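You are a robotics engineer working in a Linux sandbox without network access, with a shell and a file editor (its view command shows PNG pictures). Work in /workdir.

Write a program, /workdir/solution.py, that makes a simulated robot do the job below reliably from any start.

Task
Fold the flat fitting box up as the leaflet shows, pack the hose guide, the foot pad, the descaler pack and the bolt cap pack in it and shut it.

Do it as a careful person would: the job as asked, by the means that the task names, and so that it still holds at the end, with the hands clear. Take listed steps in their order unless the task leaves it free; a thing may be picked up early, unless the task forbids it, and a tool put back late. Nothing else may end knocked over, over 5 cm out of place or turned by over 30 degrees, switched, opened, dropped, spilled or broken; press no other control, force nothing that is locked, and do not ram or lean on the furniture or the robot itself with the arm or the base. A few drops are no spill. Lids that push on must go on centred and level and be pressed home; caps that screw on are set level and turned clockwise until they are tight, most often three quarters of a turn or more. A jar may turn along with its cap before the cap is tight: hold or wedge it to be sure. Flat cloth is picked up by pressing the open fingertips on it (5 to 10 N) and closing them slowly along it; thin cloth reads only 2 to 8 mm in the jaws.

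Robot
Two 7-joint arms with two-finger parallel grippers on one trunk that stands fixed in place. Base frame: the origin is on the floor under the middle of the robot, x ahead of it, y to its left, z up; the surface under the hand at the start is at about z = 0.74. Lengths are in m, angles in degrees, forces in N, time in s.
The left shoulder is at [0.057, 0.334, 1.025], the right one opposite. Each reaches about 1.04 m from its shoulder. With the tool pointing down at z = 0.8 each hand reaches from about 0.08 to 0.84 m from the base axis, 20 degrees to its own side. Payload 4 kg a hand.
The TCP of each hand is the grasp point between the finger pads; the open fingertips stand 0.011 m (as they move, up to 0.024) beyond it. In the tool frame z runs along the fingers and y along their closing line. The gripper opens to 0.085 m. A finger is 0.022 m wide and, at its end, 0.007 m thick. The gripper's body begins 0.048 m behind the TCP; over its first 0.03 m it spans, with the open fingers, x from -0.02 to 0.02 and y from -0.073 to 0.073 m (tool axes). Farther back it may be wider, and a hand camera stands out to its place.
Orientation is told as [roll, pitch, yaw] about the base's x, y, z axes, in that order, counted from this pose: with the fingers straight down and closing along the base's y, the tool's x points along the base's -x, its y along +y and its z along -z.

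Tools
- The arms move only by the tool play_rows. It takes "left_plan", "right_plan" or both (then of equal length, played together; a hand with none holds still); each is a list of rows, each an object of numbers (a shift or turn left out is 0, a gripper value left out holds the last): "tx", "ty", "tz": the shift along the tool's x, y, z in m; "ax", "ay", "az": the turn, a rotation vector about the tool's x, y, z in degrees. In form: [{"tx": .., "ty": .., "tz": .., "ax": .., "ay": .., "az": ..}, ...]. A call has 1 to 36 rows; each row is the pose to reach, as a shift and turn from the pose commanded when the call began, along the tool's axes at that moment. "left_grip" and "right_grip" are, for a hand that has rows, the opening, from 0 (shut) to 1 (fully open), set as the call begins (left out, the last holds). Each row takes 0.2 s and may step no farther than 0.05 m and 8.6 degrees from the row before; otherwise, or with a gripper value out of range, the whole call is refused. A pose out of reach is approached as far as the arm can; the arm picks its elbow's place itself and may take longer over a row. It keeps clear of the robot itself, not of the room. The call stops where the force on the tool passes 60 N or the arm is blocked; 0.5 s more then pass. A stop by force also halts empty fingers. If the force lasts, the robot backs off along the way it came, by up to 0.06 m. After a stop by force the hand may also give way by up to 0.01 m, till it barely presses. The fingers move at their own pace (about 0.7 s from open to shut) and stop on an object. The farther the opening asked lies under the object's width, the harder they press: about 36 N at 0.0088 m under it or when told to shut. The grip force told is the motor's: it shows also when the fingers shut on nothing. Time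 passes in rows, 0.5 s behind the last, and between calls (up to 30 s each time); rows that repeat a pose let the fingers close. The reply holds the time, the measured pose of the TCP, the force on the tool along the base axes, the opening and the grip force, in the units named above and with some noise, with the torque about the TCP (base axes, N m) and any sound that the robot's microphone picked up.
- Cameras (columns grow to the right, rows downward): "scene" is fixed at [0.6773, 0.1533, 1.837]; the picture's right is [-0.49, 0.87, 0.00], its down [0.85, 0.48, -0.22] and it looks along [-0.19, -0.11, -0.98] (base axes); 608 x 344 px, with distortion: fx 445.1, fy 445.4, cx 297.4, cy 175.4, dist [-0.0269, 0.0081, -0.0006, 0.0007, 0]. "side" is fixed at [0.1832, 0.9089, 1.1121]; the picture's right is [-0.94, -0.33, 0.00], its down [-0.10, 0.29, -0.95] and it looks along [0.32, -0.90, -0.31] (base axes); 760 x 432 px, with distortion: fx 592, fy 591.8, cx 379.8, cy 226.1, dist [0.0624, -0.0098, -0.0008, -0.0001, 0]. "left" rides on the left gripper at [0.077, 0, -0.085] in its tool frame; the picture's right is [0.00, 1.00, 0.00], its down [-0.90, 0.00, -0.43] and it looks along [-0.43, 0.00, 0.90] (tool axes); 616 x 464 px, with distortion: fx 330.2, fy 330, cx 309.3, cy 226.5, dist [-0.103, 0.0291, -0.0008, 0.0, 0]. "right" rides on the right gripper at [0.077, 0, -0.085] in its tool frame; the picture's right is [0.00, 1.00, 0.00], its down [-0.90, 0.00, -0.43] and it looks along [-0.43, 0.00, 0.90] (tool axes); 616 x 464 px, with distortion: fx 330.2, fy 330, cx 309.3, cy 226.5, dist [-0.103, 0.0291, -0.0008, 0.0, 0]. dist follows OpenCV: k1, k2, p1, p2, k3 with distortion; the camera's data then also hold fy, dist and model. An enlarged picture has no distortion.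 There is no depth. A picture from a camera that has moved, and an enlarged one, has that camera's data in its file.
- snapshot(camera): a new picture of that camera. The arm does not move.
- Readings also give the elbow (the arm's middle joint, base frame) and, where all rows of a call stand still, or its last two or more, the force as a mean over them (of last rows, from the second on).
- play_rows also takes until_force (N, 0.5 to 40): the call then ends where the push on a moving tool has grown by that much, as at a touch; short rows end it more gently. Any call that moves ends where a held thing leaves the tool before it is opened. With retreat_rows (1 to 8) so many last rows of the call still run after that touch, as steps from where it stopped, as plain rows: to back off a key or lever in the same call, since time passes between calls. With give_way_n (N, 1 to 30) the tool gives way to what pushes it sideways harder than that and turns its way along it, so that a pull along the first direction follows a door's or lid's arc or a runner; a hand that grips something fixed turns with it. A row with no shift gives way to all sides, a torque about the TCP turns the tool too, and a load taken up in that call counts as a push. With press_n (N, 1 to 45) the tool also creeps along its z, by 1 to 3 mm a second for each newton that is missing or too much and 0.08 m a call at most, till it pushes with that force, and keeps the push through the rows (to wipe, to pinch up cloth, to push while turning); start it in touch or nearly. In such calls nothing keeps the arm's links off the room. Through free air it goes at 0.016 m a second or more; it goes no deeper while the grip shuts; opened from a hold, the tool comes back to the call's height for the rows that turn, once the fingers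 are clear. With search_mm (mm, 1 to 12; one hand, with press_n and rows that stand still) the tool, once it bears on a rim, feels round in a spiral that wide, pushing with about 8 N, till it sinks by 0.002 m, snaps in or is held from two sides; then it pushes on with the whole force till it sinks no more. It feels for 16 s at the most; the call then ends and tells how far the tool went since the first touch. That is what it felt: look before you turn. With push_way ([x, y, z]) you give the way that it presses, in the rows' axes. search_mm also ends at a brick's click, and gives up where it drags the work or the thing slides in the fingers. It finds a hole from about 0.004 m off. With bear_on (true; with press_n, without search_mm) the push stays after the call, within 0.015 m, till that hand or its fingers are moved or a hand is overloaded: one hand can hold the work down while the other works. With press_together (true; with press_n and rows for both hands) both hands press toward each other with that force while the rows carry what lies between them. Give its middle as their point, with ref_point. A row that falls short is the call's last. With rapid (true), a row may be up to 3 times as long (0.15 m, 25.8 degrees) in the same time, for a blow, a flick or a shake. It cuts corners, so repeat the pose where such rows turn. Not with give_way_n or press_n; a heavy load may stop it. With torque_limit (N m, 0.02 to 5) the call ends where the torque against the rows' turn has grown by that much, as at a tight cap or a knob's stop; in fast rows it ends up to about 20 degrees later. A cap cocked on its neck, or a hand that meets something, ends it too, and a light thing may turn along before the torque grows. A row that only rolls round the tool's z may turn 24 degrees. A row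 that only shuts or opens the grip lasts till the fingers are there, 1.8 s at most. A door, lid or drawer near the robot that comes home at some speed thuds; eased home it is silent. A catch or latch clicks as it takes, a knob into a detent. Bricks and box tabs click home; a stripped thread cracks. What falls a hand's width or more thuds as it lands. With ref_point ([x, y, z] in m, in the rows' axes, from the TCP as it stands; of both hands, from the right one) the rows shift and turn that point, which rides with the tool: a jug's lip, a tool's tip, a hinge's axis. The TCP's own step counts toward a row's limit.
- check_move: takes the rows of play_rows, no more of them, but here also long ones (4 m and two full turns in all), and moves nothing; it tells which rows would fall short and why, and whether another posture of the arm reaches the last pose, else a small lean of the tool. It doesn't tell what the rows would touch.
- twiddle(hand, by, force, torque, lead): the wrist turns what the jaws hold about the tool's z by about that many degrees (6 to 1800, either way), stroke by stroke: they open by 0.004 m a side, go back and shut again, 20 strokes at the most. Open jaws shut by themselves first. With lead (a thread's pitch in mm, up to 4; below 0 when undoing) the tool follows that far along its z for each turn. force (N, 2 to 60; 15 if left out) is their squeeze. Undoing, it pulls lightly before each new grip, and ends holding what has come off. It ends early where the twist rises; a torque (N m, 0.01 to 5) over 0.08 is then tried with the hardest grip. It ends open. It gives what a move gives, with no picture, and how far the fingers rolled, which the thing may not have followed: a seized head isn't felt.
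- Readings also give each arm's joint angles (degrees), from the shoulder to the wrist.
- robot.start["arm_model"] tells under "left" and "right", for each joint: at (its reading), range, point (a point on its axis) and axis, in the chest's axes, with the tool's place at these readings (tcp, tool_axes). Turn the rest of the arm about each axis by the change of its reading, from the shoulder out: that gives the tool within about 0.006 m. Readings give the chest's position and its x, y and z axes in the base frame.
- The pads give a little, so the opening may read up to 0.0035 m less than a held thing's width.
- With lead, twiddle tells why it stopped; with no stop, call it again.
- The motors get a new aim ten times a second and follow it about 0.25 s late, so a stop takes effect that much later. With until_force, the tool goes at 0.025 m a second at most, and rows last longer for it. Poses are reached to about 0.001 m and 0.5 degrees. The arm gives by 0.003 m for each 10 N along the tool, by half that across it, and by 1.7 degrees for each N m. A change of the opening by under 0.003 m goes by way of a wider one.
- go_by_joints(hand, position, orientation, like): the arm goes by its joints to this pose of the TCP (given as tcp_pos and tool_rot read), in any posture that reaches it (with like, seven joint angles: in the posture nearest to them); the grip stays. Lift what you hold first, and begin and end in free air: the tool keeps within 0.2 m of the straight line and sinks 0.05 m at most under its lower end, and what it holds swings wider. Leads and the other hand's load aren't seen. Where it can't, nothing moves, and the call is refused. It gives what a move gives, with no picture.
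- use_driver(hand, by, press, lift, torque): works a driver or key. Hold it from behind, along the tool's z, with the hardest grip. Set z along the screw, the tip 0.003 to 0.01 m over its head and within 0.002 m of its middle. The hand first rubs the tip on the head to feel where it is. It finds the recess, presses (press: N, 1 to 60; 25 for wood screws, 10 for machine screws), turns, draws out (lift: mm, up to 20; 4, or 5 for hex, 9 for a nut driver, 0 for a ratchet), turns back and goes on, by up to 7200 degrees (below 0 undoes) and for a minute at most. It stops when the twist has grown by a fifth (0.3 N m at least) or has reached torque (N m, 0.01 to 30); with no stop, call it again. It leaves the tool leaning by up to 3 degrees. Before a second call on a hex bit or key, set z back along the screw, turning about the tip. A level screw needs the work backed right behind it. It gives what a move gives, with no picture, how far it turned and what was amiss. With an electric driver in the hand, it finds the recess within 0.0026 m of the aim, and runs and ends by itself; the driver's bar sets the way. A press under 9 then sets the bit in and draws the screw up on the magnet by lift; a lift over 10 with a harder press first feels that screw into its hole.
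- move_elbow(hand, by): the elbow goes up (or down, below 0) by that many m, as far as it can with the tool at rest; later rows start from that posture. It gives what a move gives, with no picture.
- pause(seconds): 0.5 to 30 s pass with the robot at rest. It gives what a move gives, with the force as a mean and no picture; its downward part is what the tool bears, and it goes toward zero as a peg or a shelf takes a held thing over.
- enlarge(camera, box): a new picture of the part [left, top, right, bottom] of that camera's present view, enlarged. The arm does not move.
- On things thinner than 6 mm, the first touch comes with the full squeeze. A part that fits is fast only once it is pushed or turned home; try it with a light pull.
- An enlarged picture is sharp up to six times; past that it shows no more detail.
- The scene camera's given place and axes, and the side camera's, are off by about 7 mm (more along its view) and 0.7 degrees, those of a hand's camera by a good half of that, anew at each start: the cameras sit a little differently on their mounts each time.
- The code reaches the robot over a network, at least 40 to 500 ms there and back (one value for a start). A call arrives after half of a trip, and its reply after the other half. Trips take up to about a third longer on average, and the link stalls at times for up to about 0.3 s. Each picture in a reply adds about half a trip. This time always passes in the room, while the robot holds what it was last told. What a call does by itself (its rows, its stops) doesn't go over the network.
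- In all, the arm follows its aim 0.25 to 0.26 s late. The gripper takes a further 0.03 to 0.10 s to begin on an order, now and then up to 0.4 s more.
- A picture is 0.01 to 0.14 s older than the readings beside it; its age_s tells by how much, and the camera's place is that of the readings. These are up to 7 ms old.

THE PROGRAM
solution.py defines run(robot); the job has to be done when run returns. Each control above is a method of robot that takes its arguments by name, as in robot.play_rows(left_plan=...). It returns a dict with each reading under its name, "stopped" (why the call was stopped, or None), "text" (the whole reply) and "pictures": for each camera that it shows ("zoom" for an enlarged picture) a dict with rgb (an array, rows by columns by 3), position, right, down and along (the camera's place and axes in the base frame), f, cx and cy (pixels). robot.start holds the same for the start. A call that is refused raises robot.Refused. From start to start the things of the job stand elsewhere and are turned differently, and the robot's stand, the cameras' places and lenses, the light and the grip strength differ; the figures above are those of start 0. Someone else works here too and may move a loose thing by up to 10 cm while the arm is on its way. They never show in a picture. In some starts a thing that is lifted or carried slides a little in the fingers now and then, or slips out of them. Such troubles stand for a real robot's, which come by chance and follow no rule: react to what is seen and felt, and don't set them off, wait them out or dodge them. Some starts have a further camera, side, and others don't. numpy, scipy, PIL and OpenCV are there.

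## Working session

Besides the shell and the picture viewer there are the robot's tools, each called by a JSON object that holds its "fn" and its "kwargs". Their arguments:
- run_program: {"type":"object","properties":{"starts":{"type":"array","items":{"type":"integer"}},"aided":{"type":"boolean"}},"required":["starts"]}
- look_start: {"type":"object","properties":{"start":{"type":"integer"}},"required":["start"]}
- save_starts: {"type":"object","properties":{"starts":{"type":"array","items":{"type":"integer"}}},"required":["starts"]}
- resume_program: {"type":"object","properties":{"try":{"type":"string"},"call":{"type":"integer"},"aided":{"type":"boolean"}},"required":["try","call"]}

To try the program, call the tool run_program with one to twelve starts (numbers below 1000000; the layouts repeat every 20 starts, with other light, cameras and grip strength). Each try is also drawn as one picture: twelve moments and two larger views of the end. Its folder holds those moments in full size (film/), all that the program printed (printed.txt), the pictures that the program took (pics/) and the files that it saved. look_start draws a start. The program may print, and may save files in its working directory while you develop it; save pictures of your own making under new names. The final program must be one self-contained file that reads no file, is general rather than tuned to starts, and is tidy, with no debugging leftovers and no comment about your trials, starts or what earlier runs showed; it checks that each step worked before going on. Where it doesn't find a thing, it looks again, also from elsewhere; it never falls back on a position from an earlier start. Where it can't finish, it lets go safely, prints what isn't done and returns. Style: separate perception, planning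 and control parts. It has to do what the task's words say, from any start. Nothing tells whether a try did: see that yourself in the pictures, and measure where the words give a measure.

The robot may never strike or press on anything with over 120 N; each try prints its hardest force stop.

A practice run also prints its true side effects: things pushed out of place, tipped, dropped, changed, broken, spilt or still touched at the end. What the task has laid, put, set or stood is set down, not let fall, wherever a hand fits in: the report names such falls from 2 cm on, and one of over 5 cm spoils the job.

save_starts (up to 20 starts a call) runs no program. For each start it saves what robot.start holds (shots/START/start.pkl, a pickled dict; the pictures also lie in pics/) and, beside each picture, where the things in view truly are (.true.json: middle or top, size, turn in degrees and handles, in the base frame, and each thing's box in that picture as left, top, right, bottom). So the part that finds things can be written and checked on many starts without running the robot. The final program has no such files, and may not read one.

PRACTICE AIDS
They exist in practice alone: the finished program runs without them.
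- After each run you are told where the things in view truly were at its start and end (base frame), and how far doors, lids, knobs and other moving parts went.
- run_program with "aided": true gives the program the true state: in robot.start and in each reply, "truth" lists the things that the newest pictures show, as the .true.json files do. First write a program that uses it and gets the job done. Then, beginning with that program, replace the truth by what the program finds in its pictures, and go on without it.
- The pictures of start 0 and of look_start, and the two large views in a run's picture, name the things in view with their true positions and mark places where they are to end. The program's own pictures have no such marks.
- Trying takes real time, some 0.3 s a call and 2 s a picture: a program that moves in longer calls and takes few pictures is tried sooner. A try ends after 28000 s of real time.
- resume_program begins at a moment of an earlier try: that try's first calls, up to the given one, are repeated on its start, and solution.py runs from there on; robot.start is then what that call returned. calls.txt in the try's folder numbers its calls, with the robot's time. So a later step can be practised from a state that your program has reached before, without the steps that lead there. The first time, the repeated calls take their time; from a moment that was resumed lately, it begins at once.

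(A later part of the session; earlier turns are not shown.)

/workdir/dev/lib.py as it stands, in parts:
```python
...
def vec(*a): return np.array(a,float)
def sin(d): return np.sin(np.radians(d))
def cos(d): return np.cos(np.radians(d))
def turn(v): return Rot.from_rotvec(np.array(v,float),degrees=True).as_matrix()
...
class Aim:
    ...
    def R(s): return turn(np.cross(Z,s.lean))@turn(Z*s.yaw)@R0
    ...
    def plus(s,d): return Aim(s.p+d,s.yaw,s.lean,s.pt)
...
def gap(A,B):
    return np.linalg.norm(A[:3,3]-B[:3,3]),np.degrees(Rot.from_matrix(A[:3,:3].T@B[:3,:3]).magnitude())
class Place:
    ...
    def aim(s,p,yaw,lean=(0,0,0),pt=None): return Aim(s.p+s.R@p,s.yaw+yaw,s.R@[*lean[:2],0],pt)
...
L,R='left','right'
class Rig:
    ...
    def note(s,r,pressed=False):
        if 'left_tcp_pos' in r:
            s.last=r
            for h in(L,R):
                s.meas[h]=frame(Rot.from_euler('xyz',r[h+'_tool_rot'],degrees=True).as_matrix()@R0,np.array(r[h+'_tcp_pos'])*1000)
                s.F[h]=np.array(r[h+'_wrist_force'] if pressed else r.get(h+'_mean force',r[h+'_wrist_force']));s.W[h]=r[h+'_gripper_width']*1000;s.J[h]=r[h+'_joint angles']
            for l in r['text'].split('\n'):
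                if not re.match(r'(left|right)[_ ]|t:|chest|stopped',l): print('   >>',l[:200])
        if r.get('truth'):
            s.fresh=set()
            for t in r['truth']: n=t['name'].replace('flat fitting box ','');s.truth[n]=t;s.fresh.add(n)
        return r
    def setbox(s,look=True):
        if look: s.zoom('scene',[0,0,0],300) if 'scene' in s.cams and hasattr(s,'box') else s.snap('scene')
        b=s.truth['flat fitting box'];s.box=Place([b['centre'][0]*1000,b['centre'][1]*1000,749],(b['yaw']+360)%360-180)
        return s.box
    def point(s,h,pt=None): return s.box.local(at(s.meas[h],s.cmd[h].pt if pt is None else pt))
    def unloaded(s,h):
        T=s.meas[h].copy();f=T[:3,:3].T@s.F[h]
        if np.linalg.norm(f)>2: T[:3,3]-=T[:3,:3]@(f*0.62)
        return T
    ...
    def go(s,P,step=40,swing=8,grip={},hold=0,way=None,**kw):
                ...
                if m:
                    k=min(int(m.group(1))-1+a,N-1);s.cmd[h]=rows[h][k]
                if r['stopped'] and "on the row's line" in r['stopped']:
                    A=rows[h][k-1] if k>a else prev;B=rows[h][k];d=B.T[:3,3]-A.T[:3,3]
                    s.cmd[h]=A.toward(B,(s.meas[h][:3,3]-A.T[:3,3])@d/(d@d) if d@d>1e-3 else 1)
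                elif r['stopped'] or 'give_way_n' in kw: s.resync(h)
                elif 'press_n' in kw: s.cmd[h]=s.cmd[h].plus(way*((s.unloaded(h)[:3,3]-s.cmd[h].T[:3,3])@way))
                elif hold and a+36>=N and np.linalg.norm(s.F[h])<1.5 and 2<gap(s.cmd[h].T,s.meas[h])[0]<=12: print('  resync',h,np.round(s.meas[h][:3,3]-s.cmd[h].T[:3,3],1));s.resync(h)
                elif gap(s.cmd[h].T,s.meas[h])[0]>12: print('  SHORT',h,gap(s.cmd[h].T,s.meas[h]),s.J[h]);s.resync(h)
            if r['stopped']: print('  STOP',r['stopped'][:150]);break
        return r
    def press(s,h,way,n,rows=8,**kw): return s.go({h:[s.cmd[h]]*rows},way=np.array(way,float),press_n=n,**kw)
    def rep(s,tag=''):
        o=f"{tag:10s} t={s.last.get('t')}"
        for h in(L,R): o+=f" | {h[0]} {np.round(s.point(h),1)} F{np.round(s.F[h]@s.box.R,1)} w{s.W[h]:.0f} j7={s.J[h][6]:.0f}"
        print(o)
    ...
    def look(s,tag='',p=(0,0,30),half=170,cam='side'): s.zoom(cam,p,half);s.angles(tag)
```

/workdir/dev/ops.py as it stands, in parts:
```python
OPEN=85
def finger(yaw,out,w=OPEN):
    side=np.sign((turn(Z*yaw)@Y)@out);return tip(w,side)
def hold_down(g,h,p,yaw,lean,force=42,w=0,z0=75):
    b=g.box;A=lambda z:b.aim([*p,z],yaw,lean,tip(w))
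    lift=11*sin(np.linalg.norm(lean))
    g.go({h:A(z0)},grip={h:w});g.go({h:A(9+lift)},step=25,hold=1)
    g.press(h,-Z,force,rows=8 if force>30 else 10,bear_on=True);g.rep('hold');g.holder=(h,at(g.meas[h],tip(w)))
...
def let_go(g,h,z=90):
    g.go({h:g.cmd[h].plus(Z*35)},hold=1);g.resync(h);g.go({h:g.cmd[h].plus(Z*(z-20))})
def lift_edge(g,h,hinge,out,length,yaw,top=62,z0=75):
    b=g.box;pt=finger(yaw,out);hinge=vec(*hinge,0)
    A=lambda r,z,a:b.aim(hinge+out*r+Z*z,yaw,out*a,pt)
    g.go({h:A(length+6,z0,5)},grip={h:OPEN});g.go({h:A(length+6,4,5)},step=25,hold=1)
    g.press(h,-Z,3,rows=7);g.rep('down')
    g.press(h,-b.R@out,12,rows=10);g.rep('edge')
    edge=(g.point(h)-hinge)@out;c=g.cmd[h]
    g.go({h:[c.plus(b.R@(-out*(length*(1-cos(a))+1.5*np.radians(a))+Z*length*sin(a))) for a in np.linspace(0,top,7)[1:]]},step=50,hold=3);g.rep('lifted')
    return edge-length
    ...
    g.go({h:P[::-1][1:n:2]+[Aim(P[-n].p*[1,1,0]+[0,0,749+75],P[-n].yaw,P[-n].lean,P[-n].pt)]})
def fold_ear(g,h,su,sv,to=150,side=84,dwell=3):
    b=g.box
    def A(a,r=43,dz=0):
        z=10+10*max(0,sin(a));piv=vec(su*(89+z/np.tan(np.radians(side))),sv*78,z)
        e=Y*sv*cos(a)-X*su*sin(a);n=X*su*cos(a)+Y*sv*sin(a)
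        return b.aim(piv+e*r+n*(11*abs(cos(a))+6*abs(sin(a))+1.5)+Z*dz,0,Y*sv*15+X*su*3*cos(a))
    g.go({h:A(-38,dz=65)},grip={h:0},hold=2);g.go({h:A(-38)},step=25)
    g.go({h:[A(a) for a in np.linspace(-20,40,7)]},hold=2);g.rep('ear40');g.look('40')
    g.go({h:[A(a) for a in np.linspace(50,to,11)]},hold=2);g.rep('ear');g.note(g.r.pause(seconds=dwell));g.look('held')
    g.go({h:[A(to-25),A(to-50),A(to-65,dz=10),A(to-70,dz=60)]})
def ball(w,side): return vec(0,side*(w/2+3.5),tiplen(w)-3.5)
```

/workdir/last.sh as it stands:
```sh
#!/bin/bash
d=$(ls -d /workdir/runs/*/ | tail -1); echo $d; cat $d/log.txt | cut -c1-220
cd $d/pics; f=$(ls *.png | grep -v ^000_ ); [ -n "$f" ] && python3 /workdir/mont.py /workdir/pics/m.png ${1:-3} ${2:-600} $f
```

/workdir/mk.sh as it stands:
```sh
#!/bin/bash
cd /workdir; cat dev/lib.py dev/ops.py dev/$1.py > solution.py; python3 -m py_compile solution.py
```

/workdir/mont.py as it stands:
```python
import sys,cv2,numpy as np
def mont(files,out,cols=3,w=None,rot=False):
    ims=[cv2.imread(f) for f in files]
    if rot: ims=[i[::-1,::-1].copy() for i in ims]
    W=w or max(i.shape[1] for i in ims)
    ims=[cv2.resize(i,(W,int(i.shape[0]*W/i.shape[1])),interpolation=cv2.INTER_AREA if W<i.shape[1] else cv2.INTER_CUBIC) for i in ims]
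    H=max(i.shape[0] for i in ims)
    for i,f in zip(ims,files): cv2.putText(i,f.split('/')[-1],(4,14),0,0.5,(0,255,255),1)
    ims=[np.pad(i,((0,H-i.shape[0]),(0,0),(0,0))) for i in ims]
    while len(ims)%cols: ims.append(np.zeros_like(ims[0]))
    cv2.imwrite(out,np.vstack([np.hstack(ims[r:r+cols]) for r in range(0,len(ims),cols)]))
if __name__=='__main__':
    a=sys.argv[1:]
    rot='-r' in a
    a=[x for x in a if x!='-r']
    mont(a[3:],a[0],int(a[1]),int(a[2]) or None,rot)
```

{"fn": "run_program", "kwargs": {"starts": [0], "aided": true}}

```text
start 0: the program ran to its end; ended at 151 s after 105 calls; force stops 4, the hardest at 84 N; side effects: none; picture: runs/026_start0/film.png
truly, at the start (base frame, m): flat fitting box middle [0.544, 0.112, 0.75], turned -177.0 degrees; hose guide middle [0.635, 0.36, 0.757], turned -113.0 degrees; flat fitting box inside top [0.544, 0.11, 0.752], turned -177.0 degrees; foot pad middle [0.516, 0.437, 0.757], turned 99.0 degrees; descaler pack middle [0.615, -0.373, 0.757], turned -59.0 degrees; bolt cap pack middle [0.46, -0.355, 0.757], turned 102.0 degrees; flat fitting box inner wall middle [0.535, 0.279, 0.75], turned to -0.0 degrees (shut 90.0, open 0.0); flat fitting box wall top middle [0.537, 0.25, 0.75], turned to -0.0 degrees (shut 90.0, open 0.0); flat fitting box right front ear middle [0.423, 0.213, 0.75], turned to -0.0 degrees (shut 90.0, open 0.0); flat fitting box front wall middle [0.538, 0.22, 0.75], turned to -0.0 degrees (shut 90.0, open 0.0); flat fitting box right side middle [0.428, 0.106, 0.75], turned to -0.0 degrees (shut 90.0, open 0.0); flat fitting box left front ear middle [0.654, 0.225, 0.75], turned to -0.0 degrees (shut 90.0, open 0.0); flat fitting box right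 lid wing middle [0.45, -0.108, 0.75], turned to 0.0 degrees (shut 90.0, open 0.0); flat fitting box left side middle [0.659, 0.118, 0.75], turned to -0.0 degrees (shut 90.0, open 0.0); flat fitting box lid flap middle [0.56, -0.197, 0.75], turned to 0.0 degrees (shut 90.0, open 0.0); flat fitting box lid middle [0.555, -0.099, 0.75], turned to 0.0 degrees (shut 90.0, open 0.0)
truly, at the end (base frame, m): flat fitting box middle [0.569, 0.104, 0.751], turned -178.0 degrees; hose guide middle [0.635, 0.36, 0.757], turned -113.0 degrees; flat fitting box inside top [0.57, 0.102, 0.752], turned -178.0 degrees; foot pad middle [0.516, 0.437, 0.757], turned 99.0 degrees; descaler pack middle [0.616, -0.373, 0.757], turned -60.0 degrees; bolt cap pack middle [0.46, -0.355, 0.757], turned 102.0 degrees; flat fitting box right back ear middle [0.513, 0.021, 0.776], turned to 85.3 degrees (shut 90.0, open 0.0); flat fitting box back wall middle [0.572, -0.005, 0.751], turned to -0.1 degrees (shut 90.0, open 0.0); flat fitting box right side middle [0.481, 0.101, 0.777], turned to 92.0 degrees (shut 90.0, open 0.0); fitting box kit board middle [0.638, 0.048, 0.744], turned -87.0 degrees; flat fitting box left back ear middle [0.651, 0.025, 0.789], turned to 86.0 degrees (shut 90.0, open 0.0); flat fitting box left side middle [0.673, 0.106, 0.773], turned to 55.9 degrees (shut 90.0, open 0.0); flat fitting box inner wall middle [0.565, 0.271, 0.753], turned to 0.0 degrees (shut 90.0, open 0.0); flat fitting box front wall middle [0.567, 0.212, 0.751], turned to 0.8 degrees (shut 90.0, open 0.0); flat fitting box wall top middle [0.566, 0.242, 0.752], turned to 0.4 degrees (shut 90.0, open 0.0); flat fitting box right front ear middle [0.475, 0.208, 0.777], turned to -6.2 degrees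 (shut 90.0, open 0.0)
truly, parts that move: flat fitting box inner wall turns from 90 (shut) to 0 (open) degrees: -0 at the start, -0 to -0 on the way, 0 at the end; flat fitting box wall top turns from 90 (shut) to 0 (open) degrees: -0 at the start, -0 to 1.3 on the way, 0.4 at the end; flat fitting box right front ear turns from 90 (shut) to 0 (open) degrees: -0 at the start, -77.6 to 8.5 on the way, -6.2 at the end; flat fitting box front wall turns from 90 (shut) to 0 (open) degrees: -0 at the start, -0 to 1.8 on the way, 0.8 at the end; flat fitting box right side turns from 90 (shut) to 0 (open) degrees: -0 at the start, -0 to 160.7 on the way, 92 at the end; flat fitting box left front ear turns from 90 (shut) to 0 (open) degrees: -0 at the start, -78.1 to -0 on the way, -5.4 at the end; flat fitting box right lid wing turns from 90 (shut) to 0 (open) degrees: 0 at the start, 0 to 0 on the way, 0 at the end; flat fitting box left side turns from 90 (shut) to 0 (open) degrees: -0 at the start, -0 to 160.9 on the way, 55.9 at the end
```

```bash
cd /workdir; ./last.sh 5 360 | grep -v "^down\|^edge\|^hold\|resync" | sed 's/ j7=[0-9]*//g' | cut -c1-130;  tail -2 $(ls -d runs/*/ | tail -1)calls.txt
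```

```text
/workdir/runs/026_start0/
lifted     t=18.0 | l [109.5  36.8  49.4] F[5.  1.1 3.6] w85 | r [  0.4 -41.3   4.2] F[-8.2 -6.6 41.5] w0
    lifted Lside=67  box [1.1 1.9 1. ] 1.0 0
    sprung Lside=32  box [1.2 2.9 1. ] 1.0 0
folded     t=25.3 | l [63.5 34.6 34.2] F[1.6 0.2 3. ] w86 | r [  1.3 -40.6   4.3] F[-6.9 -4.5 40.4] w0
cr130      t=25.3 | l [63.5 34.6 34.2] F[1.6 0.2 3. ] w86 | r [  1.3 -40.6   4.3] F[-6.9 -4.5 40.4] w0
     Lside=130  box [1.2 2.9 1. ] 1.0 0
cr138      t=26.4 | l [57.8 34.6 31.4] F[8.8 0.6 1.5] w86 | r [  1.3 -40.5   4.3] F[-6.6 -4.9 40.3] w0
     Lfe=-7 Lside=138 Lbe=-7  box [1.2 2.9 1. ] 1.0 0
cr144      t=27.6 | l [55.4 34.6 28. ] F[8.7 0.8 8.4] w86 | r [  1.3 -40.5   4.3] F[-6.6 -4.5 40.5] w0
     Lfe=-19 Lside=144 Lbe=-19  box [1.2 2.9 1. ] 1.0 0
  SHORT left (np.float64(14.273772675983482), np.float64(2.3437543355898307)) [3.6, 70.0, -35.3, 46.8, 19.9, 94.4, 58.6]
cr151      t=28.7 | l [55.8 34.8 21.7] F[12.8 -1.1 11.4] w87 | r [  1.3 -40.4   4.3] F[-7.8 -3.9 41.4] w0
     Lfe=-33 Lside=149 Lbe=-33  box [1.2 2.9 1. ] 1.0 0
  SHORT left (np.float64(14.1276011936785), np.float64(0.4241816863798978)) [4.3, 72.4, -34.9, 43.7, 19.8, 96.8, 59.7]
cr167      t=29.8 | l [53.9 34.9 11.1] F[13.9 -0.8 16.6] w86 | r [  1.2 -40.4   4.3] F[-6.  -3.4 41.1] w0
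     Lfe=-76 Lside=161 Lbe=-76  box [1.2 2.9 1. ] 1.0 0
dwelt      t=34.5 | l [53.7 35.1 10.8] F[13.7  0.1 15.7] w86 | r [  1.1 -40.2   4.3] F[-6.7 -4.1 40.3] w0
    held Lfe=-78 Lside=161 Lbe=-78  box [1.2 3.9 1. ] 1.0 0
  SHORT left (np.float64(50.995991931104655), np.float64(2.7234442195917725)) [12.4, 80.9, -14.8, 12.4, 3.8, 118.2, 69.1]
    free Lfe=-43 Lside=94 Lbe=-43  box [1.2 3.9 1. ] 1.0 0
lifted     t=61.6 | l [ 4.4 43.2  4.3] F[-5.2  3.5 41.2] w0 | r [-106.6  -36.5   48.6] F[-7.3 -3.6  7.6] w86
    lifted Rside=65 Lfe=-43 Lside=94  box [ 3.  -0.2  1. ] 1.0 0
    sprung Rside=31 Lfe=-43 Lside=94  box [ 3.  -0.2  1. ] 1.0 0
folded     t=68.9 | l [ 4.7 42.9  4.3] F[-4.4  2.3 40.9] w0 | r [-62.5 -34.6  33.2] F[-2.   0.4  3. ] w86
cr132      t=68.9 | l [ 4.7 42.9  4.3] F[-4.4  2.3 40.9] w0 | r [-62.5 -34.6  33.2] F[-2.   0.4  3. ] w86
     Rside=126 Lfe=-43 Lside=94  box [ 4.  -0.3  1. ] 1.0 0
cr142      t=70.0 | l [ 4.8 42.9  4.3] F[-4.3  2.5 40.7] w0 | r [-55.6 -34.6  29.9] F[-6.2  0.9  4.3] w86
     Rfe=-4 Rside=137 Lfe=-43 Lside=94 Rbe=-4  box [ 4.  -0.3  1. ] 1.0 0
cr149      t=71.2 | l [ 4.8 42.9  4.5] F[-4.   2.1 40.4] w0 | r [-54.8 -34.4  23.8] F[-11.2  -2.1   8.6] w86
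     Rfe=-17 Rside=143 Lfe=-43 Lside=94 Rbe=-17  box [ 4.  -0.3  1. ] 1.0 0
cr156      t=72.3 | l [ 4.9 42.9  4.5] F[-4.1  2.5 40.4] w0 | r [-52.9 -34.3  19.2] F[-12.4  -4.3  14.6] w87
     Rfe=-36 Rside=150 Lfe=-43 Lside=94 Rbe=-36  box [ 4.  -0.3  1. ] 1.0 0
cr169      t=73.4 | l [ 5.1 42.9  4.5] F[-2.7  2.4 40.9] w0 | r [-51.8 -34.6  10.1] F[-14.5  -5.6  16.4] w86
     Rfe=-76 Rside=161 Lfe=-43 Lside=94 Rbe=-76  box [ 4.  -0.3  1. ] 1.0 0
dwelt      t=78.1 | l [ 6.2 43.   4.4] F[-2.8  2.4 39.9] w0 | r [-51.5 -34.7   9.4] F[-13.8  -4.2  16.3] w86
    held Rfe=-78 Rside=161 Lfe=-43 Lside=94 Rbe=-78  box [ 5.  -0.3  1. ] 1.0 0
    free Rfe=-43 Rside=94 Lfe=-43 Lside=94 Rbe=-43  box [ 5.  -0.3  1. ] 1.0 0
ear40      t=88.7 | l [ 2.1 43.1  4.4] F[-2.3  2.4 40.5] w0 | r [ -72.7 -120.1   17.5] F[-0.3 -0.2 -0.1] w0
    40 Rfe=-43 Rside=87 Lfe=-43 Lside=94 Rbe=39  box [0. 0. 1.] 0.0 0
ear        t=92.0 | l [ 2.2 43.1  4.4] F[-2.3  1.8 40.2] w0 | r [-55.2 -48.6  16.4] F[1.1 0.2 0.4] w0
    held Rfe=-43 Rside=88 Lfe=-43 Lside=94 Rbe=149  box [0. 0. 1.] 0.0 0
    free Rfe=-43 Rside=88 Lfe=-43 Lside=94 Rbe=85  box [0. 0. 1.] 0.0 0
ear40      t=104.1 | l [ 2.4 42.9  4.4] F[-2.1  1.9 40.4] w0 | r [  72.9 -119.3   15.5] F[ 0.2 -0.7  0.1] w0
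    40 Rside=88 Lfe=-43 Lside=90 Lbe=40  box [ 1.  -0.1  1. ] 0.0 0
ear        t=107.4 | l [ 2.3 43.   4.4] F[-1.5  1.8 40.4] w0 | r [ 55.9 -45.9  14.3] F[-0.2 -0.1  0.3] w0
    held Rside=88 Lfe=-43 Lside=90 Rbe=85 Lbe=151  box [ 1.  -0.1  1. ] 0.0 0
    free Rfe=-43 Rside=88 Lfe=-43 Lside=88 Lbe=86  box [ 1.  -0.1  1. ] 0.0 0
  SHORT left (np.float64(38.17903690953758), np.float64(0.6695448179897944)) [-19.2, 63.5, -49.0, 64.2, 30.1, 64.7, 154.0]
  SHORT left (np.float64(13.447822435773665), np.float64(0.6165243229204478)) [-24.5, 59.7, -47.8, 83.4, 32.2, 52.5, 149.5]
ear40      t=129.7 | l [ 59.9 124.   11.6] F[ 0.  -0.1 -0.2] w0 | r [  0.7 -33.9   3.6] F[-8.4 -6.8 38.9] w0
    40 Rside=88 Lfe=-5 Lside=52 Rbe=85 Lbe=86  box [1.1 0.9 1. ] 1.0 0
ear        t=133.0 | l [55.4 48.4 14.7] F[-0.4  0.1 -0.2] w0 | r [  1.2 -33.4   3.6] F[-7.1 -5.5 38.3] w0
    held Rside=88 Lfe=-5 Lside=52 Rbe=85 Lbe=86  box [2.2 1.8 1. ] 1.0 0
    free Rside=88 Lfe=-5 Lside=52 Rbe=85 Lbe=86  box [2.2 1.8 1. ] 1.0 0
   >> stops so far: 1, the hardest at 70 N
  STOP stopped in row 3 (left hand): the force on the tool passed its limit at 70 N (the readings are from after the stop); the co
   >> stops so far: 2, the hardest at 84 N
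  STOP stopped in row 2 (left hand): the force on the tool passed its limit at 84 N (the readings are from after the stop); the co
ear40      t=142.8 | l [-124.4  107.4   49. ] F[-1.5  4.6  7.5] w0 | r [  0.9 -34.3   5.3] F[-0.4 -0.4  1.7] w0
    40 Rfe=-32 front=1 Rside=81 Lside=55 Rbe=85 Lbe=86  box [2.1 0.8 1. ] 1.0 0
   >> stops so far: 3, the hardest at 84 N
  STOP stopped in row 3 (left hand): the force on the tool passed its limit at 70 N (the readings are from after the stop); the co
ear        t=144.1 | l [-86.3 112.2  51.4] F[-0.5  1.1  5.9] w0 | r [  2.6 -34.7   8.7] F[-0.1 -1.   0.8] w0
   >> stops so far: 3, the hardest at 84 N
    held top=1 Rfe=4 front=2 Rside=92 Lside=56 back=-2 Rbe=85 Lbe=86  box [ 4.8 -2.5  4. ] -1.0 2
   >> stops so far: 4, the hardest at 84 N
  STOP stopped in row 3 (left hand): the force on the tool passed its limit at 60 N (the readings are from after the stop); the co
    free Rfe=8 front=2 Rside=92 Lside=56 back=-2 Rbe=85 Lbe=86  box [ 18.4 -26.1   4. ] -2.0 2
   >> stops so far: 4, the hardest at 84 N
    end Rfe=-6 front=1 Rside=92 Lside=56 Rbe=85 Lbe=86  box [ 17.5 -14.9   2. ] -4.0 0
104 151.1 s play_rows
105 151.2 s enlarge
```

```bash
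cd /workdir; python3 - <<'E'
s=open('dev/lib.py').read()
s=s.replace("elif gap(s.cmd[h].T,s.meas[h])[0]>12:","elif gap(s.cmd[h].T,s.unloaded(h))[0]>12:")
s=s.replace("if not re.match(r'(left|right)[_ ]|t:|chest|stopped',l)","if not re.match(r'(left|right)[_ ]|t:|chest|stop',l)")
open('dev/lib.py','w').write(s)
s=open('dev/ops.py').read()
i=s.index('def lift_edge');j=s.index('def fold_ear')
s=s[:i]+'''def lift_edge(g,h,hinge,out,length,yaw,top=62,z0=75,n=13,rows=5):
    b=g.box;pt=finger(yaw,out);hinge=vec(*hinge,0)
    A=lambda r,z,a:b.aim(hinge+out*r+Z*z,yaw,out*a,pt)
    g.go({h:A(length+6,z0,3)},grip={h:OPEN},hold=2);g.go({h:A(length+6,4,3)},step=25,hold=1)
    g.press(h,-Z,3,rows=7);g.rep('down')
    g.press(h,-b.R@out,n,rows=12);g.rep('edge')
    edge=(g.point(h)-hinge)@out;c=g.cmd[h]
    g.go({h:[c.plus(b.R@(-out*(length*(1-cos(a))+1.5*np.radians(a))+Z*length*sin(a))) for a in np.linspace(0,top,rows+1)[1:]]},step=50,hold=2);g.rep('lifted')
    g.look('lifted')
    g.go({h:[A(length-10,length,5),A(length+6,length-5,5),A(length+8,length+25,5)]},step=15,hold=2);g.look('sprung')
def tip_on(b,hinge,out,yaw,r,a,lean):
    e=out*cos(a)+Z*sin(a);n=out*sin(a)-Z*cos(a)
    return b.aim(hinge+e*r+n*5.5,yaw,out*lean,ball(0,-np.sign((turn(Z*yaw)@Y)@out)))
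def fold(g,h,hinge,out,length,yaw,to,dwell=4,lean=8,**kw):
    b=g.box;lift_edge(g,h,hinge,out,length,yaw,**kw);hinge=vec(*hinge,1.5)
    g.go({h:b.aim(hinge+out*(length+18)+Z*(length+25),yaw,out*lean)},grip={h:0},hold=3)
    pt=ball(0,-np.sign((turn(Z*yaw)@Y)@out));lap=9
    def A(a,lap=lap):
        e=out*cos(a)+Z*sin(a);n=out*sin(a)-Z*cos(a)
        if a+lean<90: p=hinge+e*length+n*1.5+(out*cos(lean)-Z*sin(lean))*4-(out*sin(lean)+Z*cos(lean))*lap
        else: p=hinge+e*(length-lap)+n*5.5
        return b.aim(p,yaw,out*lean,pt)
    g.go({h:[A(22).plus(b.R@out*8)]},step=25)
    g.go({h:[A(a) for a in np.linspace(22,62,6)]},hold=1);g.rep('62');g.look('62')
    g.go({h:[A(a) for a in np.linspace(70,135,9)]},hold=1);a=135
    for k in range(8):
        d=g.point(h,pt)-hinge;now=np.degrees(np.arctan2(d[2],d@out)+np.arcsin(5.5/np.hypot(d[2],d@out)))
        g.rep(f'cr{now:.0f}');g.look('')
        if now>to-1.5 or np.linalg.norm(g.F[h])>28: break
        a+=min(12,(to-now)*1.4);g.go({h:A(a)},hold=1)
    g.note(g.r.pause(seconds=dwell));g.rep('dwelt');g.look('held')
    g.go({h:[A(x) for x in(140,120,100,85)]+[A(75).plus(Z*45)]},hold=2);g.look('free')
'''+s[j:]
s=s.replace("A(-38,dz=65)","A(-55,dz=65)").replace("A(-38)","A(-55)").replace("np.linspace(-20,40,7)","np.linspace(-45,40,8)")
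open('dev/ops.py','w').write(s)
E
cat > dev/e1.py <<'E'
def run(robot):
    g=Rig(robot);g.setbox(False);b=g.box
    g.go({R:b.aim([0,-50,120],0,-Y*35),L:b.aim([100,40,120],90)},grip={R:0})
    hold_down(g,R,(0,-45),0,-Y*35);b=g.setbox()
    fold(g,L,(89,35),X,53,90,159)
    g.go({L:b.aim([0,90,130],0,Y*35)},grip={L:0},hold=2);let_go(g,R)
    g.go({R:b.aim([-100,-50,120],-90)},hold=2);b=g.setbox()
    hold_down(g,L,(0,45),0,Y*35);b=g.setbox()
    fold(g,R,(-89,-35),-X,53,-90,159)
    g.go({R:b.aim([-100,-110,120],0,-Y*15)},grip={R:0});b=g.setbox()
    fold_ear(g,R,-1,-1,side=90);g.look('free');b=g.setbox(False)
    fold_ear(g,R,1,-1,side=90);g.look('free')
    g.go({R:b.aim([0,-90,130],0,-Y*35)},hold=2);let_go(g,L)
    g.go({L:b.aim([100,120,120],0,Y*15)},hold=2);b=g.setbox()
    hold_down(g,R,(0,-35),0,-Y*30,40);b=g.setbox()
    fold_ear(g,L,1,1,side=90);g.look('free');b=g.setbox(False)
    fold_ear(g,L,-1,1,side=90);g.look('free')
    g.go({L:b.aim([0,200,100],0)},grip={L:85});g.look('end')
E
./mk.sh e1
```

```text
(no output)
```

{"fn": "run_program", "kwargs": {"starts": [0], "aided": true}}

```text
start 0: the program ran to its end; ended at 164 s after 115 calls; force stops 0; side effects: fitbox is still touched; picture: runs/027_start0/film.png
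truly, at the start (base frame, m): flat fitting box middle [0.544, 0.112, 0.75], turned -177.0 degrees; hose guide middle [0.635, 0.36, 0.757], turned -113.0 degrees; flat fitting box inside top [0.544, 0.11, 0.752], turned -177.0 degrees; foot pad middle [0.516, 0.437, 0.757], turned 99.0 degrees; descaler pack middle [0.615, -0.373, 0.757], turned -59.0 degrees; bolt cap pack middle [0.46, -0.355, 0.757], turned 102.0 degrees; flat fitting box inner wall middle [0.535, 0.279, 0.75], turned to -0.0 degrees (shut 90.0, open 0.0); flat fitting box wall top middle [0.537, 0.25, 0.75], turned to -0.0 degrees (shut 90.0, open 0.0); flat fitting box right front ear middle [0.423, 0.213, 0.75], turned to -0.0 degrees (shut 90.0, open 0.0); flat fitting box front wall middle [0.538, 0.22, 0.75], turned to -0.0 degrees (shut 90.0, open 0.0); flat fitting box right side middle [0.428, 0.106, 0.75], turned to -0.0 degrees (shut 90.0, open 0.0); flat fitting box left front ear middle [0.654, 0.225, 0.75], turned to -0.0 degrees (shut 90.0, open 0.0); flat fitting box right lid wing middle [0.45, -0.108, 0.75], turned to 0.0 degrees (shut 90.0, open 0.0); flat fitting box left side middle [0.659, 0.118, 0.75], turned to -0.0 degrees (shut 90.0, open 0.0); flat fitting box lid flap middle [0.56, -0.197, 0.75], turned to 0.0 degrees (shut 90.0, open 0.0); flat fitting box lid middle [0.555, -0.099, 0.75], turned to 0.0 degrees (shut 90.0, open 0.0)
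truly, at the end (base frame, m): flat fitting box middle [0.553, 0.118, 0.75], turned -174.0 degrees; hose guide middle [0.635, 0.36, 0.757], turned -113.0 degrees; flat fitting box inside top [0.553, 0.116, 0.752], turned -174.0 degrees; foot pad middle [0.516, 0.437, 0.757], turned 99.0 degrees; descaler pack middle [0.616, -0.373, 0.757], turned -60.0 degrees; bolt cap pack middle [0.461, -0.355, 0.757], turned 102.0 degrees; flat fitting box back wall middle [0.564, 0.01, 0.751], turned to 0.3 degrees (shut 90.0, open 0.0); flat fitting box right back ear middle [0.501, 0.032, 0.778], turned to 85.4 degrees (shut 90.0, open 0.0); flat fitting box left back ear middle [0.622, 0.044, 0.778], turned to 84.8 degrees (shut 90.0, open 0.0); fitting box kit board middle [0.638, 0.048, 0.744], turned -87.0 degrees; flat fitting box right side middle [0.464, 0.109, 0.777], turned to 88.7 degrees (shut 90.0, open 0.0); flat fitting box left side middle [0.643, 0.127, 0.777], turned to 87.3 degrees (shut 90.0, open 0.0); flat fitting box inner wall middle [0.536, 0.285, 0.751], turned to -0.0 degrees (shut 90.0, open 0.0); flat fitting box wall top middle [0.539, 0.256, 0.751], turned to -0.0 degrees (shut 90.0, open 0.0); flat fitting box right front ear middle [0.485, 0.191, 0.778], turned to 87.7 degrees (shut 90.0, open 0.0); flat fitting box left front ear middle [0.605, 0.205, 0.778], turned to 85.2 degrees (shut 90.0, open 0.0)
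truly, parts that move: flat fitting box inner wall turns from 90 (shut) to 0 (open) degrees: -0 at the start, -0 to -0 on the way, -0 at the end; flat fitting box wall top turns from 90 (shut) to 0 (open) degrees: -0 at the start, -0 to -0 on the way, -0 at the end; flat fitting box right front ear turns from 90 (shut) to 0 (open) degrees: -0 at the start, -76.5 to 152.8 on the way, 87.7 at the end; flat fitting box front wall turns from 90 (shut) to 0 (open) degrees: -0 at the start, -0 to 0.1 on the way, 0 at the end; flat fitting box right side turns from 90 (shut) to 0 (open) degrees: -0 at the start, -0 to 160.4 on the way, 88.7 at the end; flat fitting box left front ear turns from 90 (shut) to 0 (open) degrees: -0 at the start, -78.7 to 148.8 on the way, 85.2 at the end; flat fitting box right lid wing turns from 90 (shut) to 0 (open) degrees: 0 at the start, 0 to 0 on the way, 0 at the end; flat fitting box left side turns from 90 (shut) to 0 (open) degrees: -0 at the start, -0 to 161.1 on the way, 87.3 at the end
```

```bash
cd /workdir; cat > lg.sh <<'E'
#!/bin/bash
d=$(ls -d /workdir/runs/*/ | tail -1); echo $d; grep -v "^down\|^edge\|^hold\|resync" $d/log.txt | sed 's/ j7=[0-9]*//g; s/  */ /g; s/\[ /[/g' | cut -c1-${1:-140}; tail -1 $d/calls.txt
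E
chmod +x lg.sh; ./lg.sh
```

```text
/workdir/runs/027_start0/
lifted t=18.3 | l [108.4 36.8 49.2] F[5.8 1.7 4.7] w86 | r [-1.2 -42.2 4.1] F[-9.9 -6.5 41.8] w0
 lifted Lside=67 box [0.1 2. 1. ] 1.0 0
 sprung Lside=32 box [0.1 2. 1. ] 1.0 0
62 t=26.3 | l [119.5 34.5 38. ] F[2.8 -0.3 -0.8] w0 | r [0.2 -41.2 4.1] F[-7.4 -4.4 40. ] w0
 62 Lside=66 box [1.2 2.9 1. ] 1.0 0
cr134 t=29.1 | l [61.3 34.6 37.9] F[3.5 1.1 0.4] w0 | r [0.4 -41. 4.1] F[-5.7 -3.7 39.7] w0
 Lside=134 box [1.2 2.9 1. ] 1.0 0
cr139 t=30.2 | l [58.8 34.9 35. ] F[6.1 0.2 4. ] w0 | r [0.6 -41. 4.3] F[-6.5 -3.1 40.4] w0
 Lfe=-7 Lside=138 Lbe=-7 box [1.2 2.9 1. ] 1.0 0
cr145 t=31.3 | l [55.8 35. 31.4] F[8.5 -0.2 8.9] w0 | r [0.6 -41. 4.3] F[-6.3 -3. 39.1] w0
 Lfe=-19 Lside=144 Lbe=-19 box [1.2 2.9 1. ] 1.0 0
cr151 t=32.4 | l [52.8 34.8 27.9] F[7.3 0.6 15. ] w0 | r [0.6 -41. 4.3] F[-5.7 -2.6 39.8] w0
 Lfe=-37 Lside=150 Lbe=-37 box [1.2 2.9 1. ] 1.0 0
cr162 t=33.6 | l [49.3 34.8 20.1] F[2.7 2.4 19.4] w0 | r [0.6 -41. 4.3] F[-5.4 -3.6 39.7] w0
 Lfe=-77 Lside=161 Lbe=-77 box [1.2 2.9 1. ] 1.0 0
dwelt t=38.3 | l [49.4 34.9 20. ] F[2. 1.9 20.3] w0 | r [1. -40.9 4.3] F[-5.7 -3.4 40.7] w0
 held Lfe=-79 Lside=161 Lbe=-79 box [1.2 2.9 1. ] 1.0 0
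 free Lfe=-43 Lside=94 Lbe=-43 box [2.2 2.9 1. ] 1.0 0
lifted t=66.0 | l [3.3 43.6 4.3] F[-4. 4.1 40.2] w0 | r [-107.2 -36.7 48.1] F[-7.3 -3.8 7.1] w86
 lifted Rside=64 Lfe=-43 Lside=94 box [4. -0.3 1. ] 1.0 0
 sprung Rside=30 Lfe=-43 Lside=94 box [4. -0.3 1. ] 1.0 0
62 t=73.7 | l [3.7 43.3 4.4] F[-3.1 3.6 39.6] w0 | r [-120.2 -34.6 36.5] F[-3.7 -0.7 1.6] w0
 62 Rside=60 Lfe=-43 Lside=94 box [4. -0.3 1. ] 1.0 0
cr133 t=76.4 | l [3.8 43.2 4.4] F[-4.2 4. 39.8] w0 | r [-64.5 -33.9 36.2] F[-3.5 0.3 0.9] w0
 Rside=127 Lfe=-43 Lside=94 box [4. -0.3 1. ] 1.0 0
cr142 t=77.5 | l [3.8 43.2 4.6] F[-2.8 4.6 38.7] w0 | r [-59.3 -33.9 31.5] F[-5.2 -1.9 4.4] w0
 Rfe=-3 Rside=136 Lfe=-43 Lside=94 Rbe=-3 box [4. -0.3 1. ] 1.0 0
cr149 t=78.7 | l [3.8 43.2 4.6] F[-2.6 4. 40.7] w0 | r [-55.6 -33.9 27.9] F[-10. -3.3 10. ] w0
 Rfe=-17 Rside=143 Lfe=-43 Lside=94 Rbe=-17 box [4. -0.3 1. ] 1.0 0
cr155 t=79.8 | l [4. 43.2 4.6] F[-2.1 3.4 41.2] w0 | r [-52.9 -33.8 24.3] F[-12.1 -5.1 17.9] w0
 Rfe=-36 Rside=150 Lfe=-43 Lside=94 Rbe=-36 box [4. -0.3 1. ] 1.0 0
cr164 t=80.9 | l [4.2 43.2 4.6] F[-1.6 4.1 42.1] w0 | r [-49.9 -33.9 18.4] F[-9.1 -4.6 15.3] w0
 Rfe=-75 Rside=160 Lfe=-43 Lside=94 Rbe=-75 box [5. -0.3 1. ] 1.0 0
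dwelt t=85.6 | l [4.5 43.5 4.4] F[-2.2 3.4 41. ] w0 | r [-49.2 -33.6 18.3] F[-9.2 -4.1 15.1] w0
 held Rfe=-76 Rside=160 Lfe=-43 Lside=94 Rbe=-76 box [5. -0.3 1. ] 1.0 0
 free Rfe=-42 Rside=94 Lfe=-43 Lside=94 Rbe=-42 box [5. -0.3 1. ] 1.0 0
ear40 t=96.6 | l [0.5 43.4 4.4] F[-2.2 2.7 41.7] w0 | r [-70.8 -121.5 16. ] F[-0.4 -0.5 0.1] w0
 40 Rfe=-42 Rside=93 Lfe=-43 Lside=94 Rbe=38 box [0. 0. 1.] 0.0 0
ear t=99.9 | l [0.5 43.3 4.4] F[-1.8 2.9 41.5] w0 | r [-55.4 -48.7 15.2] F[0.6 0.1 0.1] w0
 held Rfe=-42 Rside=89 Lfe=-43 Lside=94 Rbe=149 box [-0.1 -1. 1. ] 0.0 0
 free Rfe=-42 Rside=88 Lfe=-43 Lside=94 Rbe=86 box [-0.1 -1. 1. ] 0.0 0
ear40 t=111.3 | l [0.6 44.2 4.5] F[-1.4 2.6 40.8] w0 | r [71.4 -121. 16.1] F[0.2 -0.3 -0.2] w0
 40 Rside=88 Lfe=-43 Lside=92 Lbe=39 box [0. 0. 1.] 0.0 0
ear t=114.7 | l [0.6 44.2 4.5] F[-1.6 2.5 41.3] w0 | r [54.9 -47.8 13. ] F[-0.3 -0.8 0.3] w0
 held Rside=88 Lfe=-43 Lside=90 Rbe=85 Lbe=148 box [1. -0.1 1. ] 0.0 0
 free Rfe=-42 Rside=88 Lfe=-43 Lside=88 Lbe=85 box [1. -0.1 1. ] 0.0 0
ear40 t=138.2 | l [71.4 120.3 15.7] F[0.6 0.3 -0.3] w0 | r [-1.4 -32.7 3.3] F[-8.9 -7.2 39.3] w0
 40 Rside=88 Lfe=43 Lside=87 Rbe=85 Lbe=85 box [2.2 1.8 1. ] 0.0 0
ear t=141.6 | l [54.9 46.6 14.5] F[-0.5 0.1 0.1] w0 | r [-1. -32. 3.5] F[-7.4 -6.6 38.3] w0
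 held Rside=88 Lfe=148 Lside=88 Rbe=85 Lbe=85 box [3.3 2.7 1. ] 1.0 0
 free Rside=88 Lfe=85 Lside=87 Rbe=85 Lbe=85 box [3.3 2.7 1. ] 1.0 0
ear40 t=152.8 | l [-73. 120.3 15.6] F[-0.3 0.3 0.2] w0 | r [-3. -33.6 3.5] F[-5.1 -4.3 38.7] w0
 40 Rfe=38 Rside=90 Lside=87 Rbe=85 Lbe=85 box [0.1 1. 1. ] 0.0 0
ear t=156.1 | l [-55.9 46.7 13.8] F[0.4 0.5 0.3] w0 | r [-2.8 -33.4 3.5] F[-4.8 -4.3 38.4] w0
 held Rfe=153 Rside=91 Lfe=85 Lside=87 Rbe=85 Lbe=85 box [1.1 0.9 1. ] 0.0 0
 free Rfe=88 Rside=89 Lside=87 Rbe=85 Lbe=85 box [1.1 0.9 1. ] 0.0 0
 end Rfe=88 Rside=89 Lfe=85 Lside=87 Rbe=85 Lbe=85 box [1.1 0.9 1. ] 0.0 0
115 163.7 s enlarge
```

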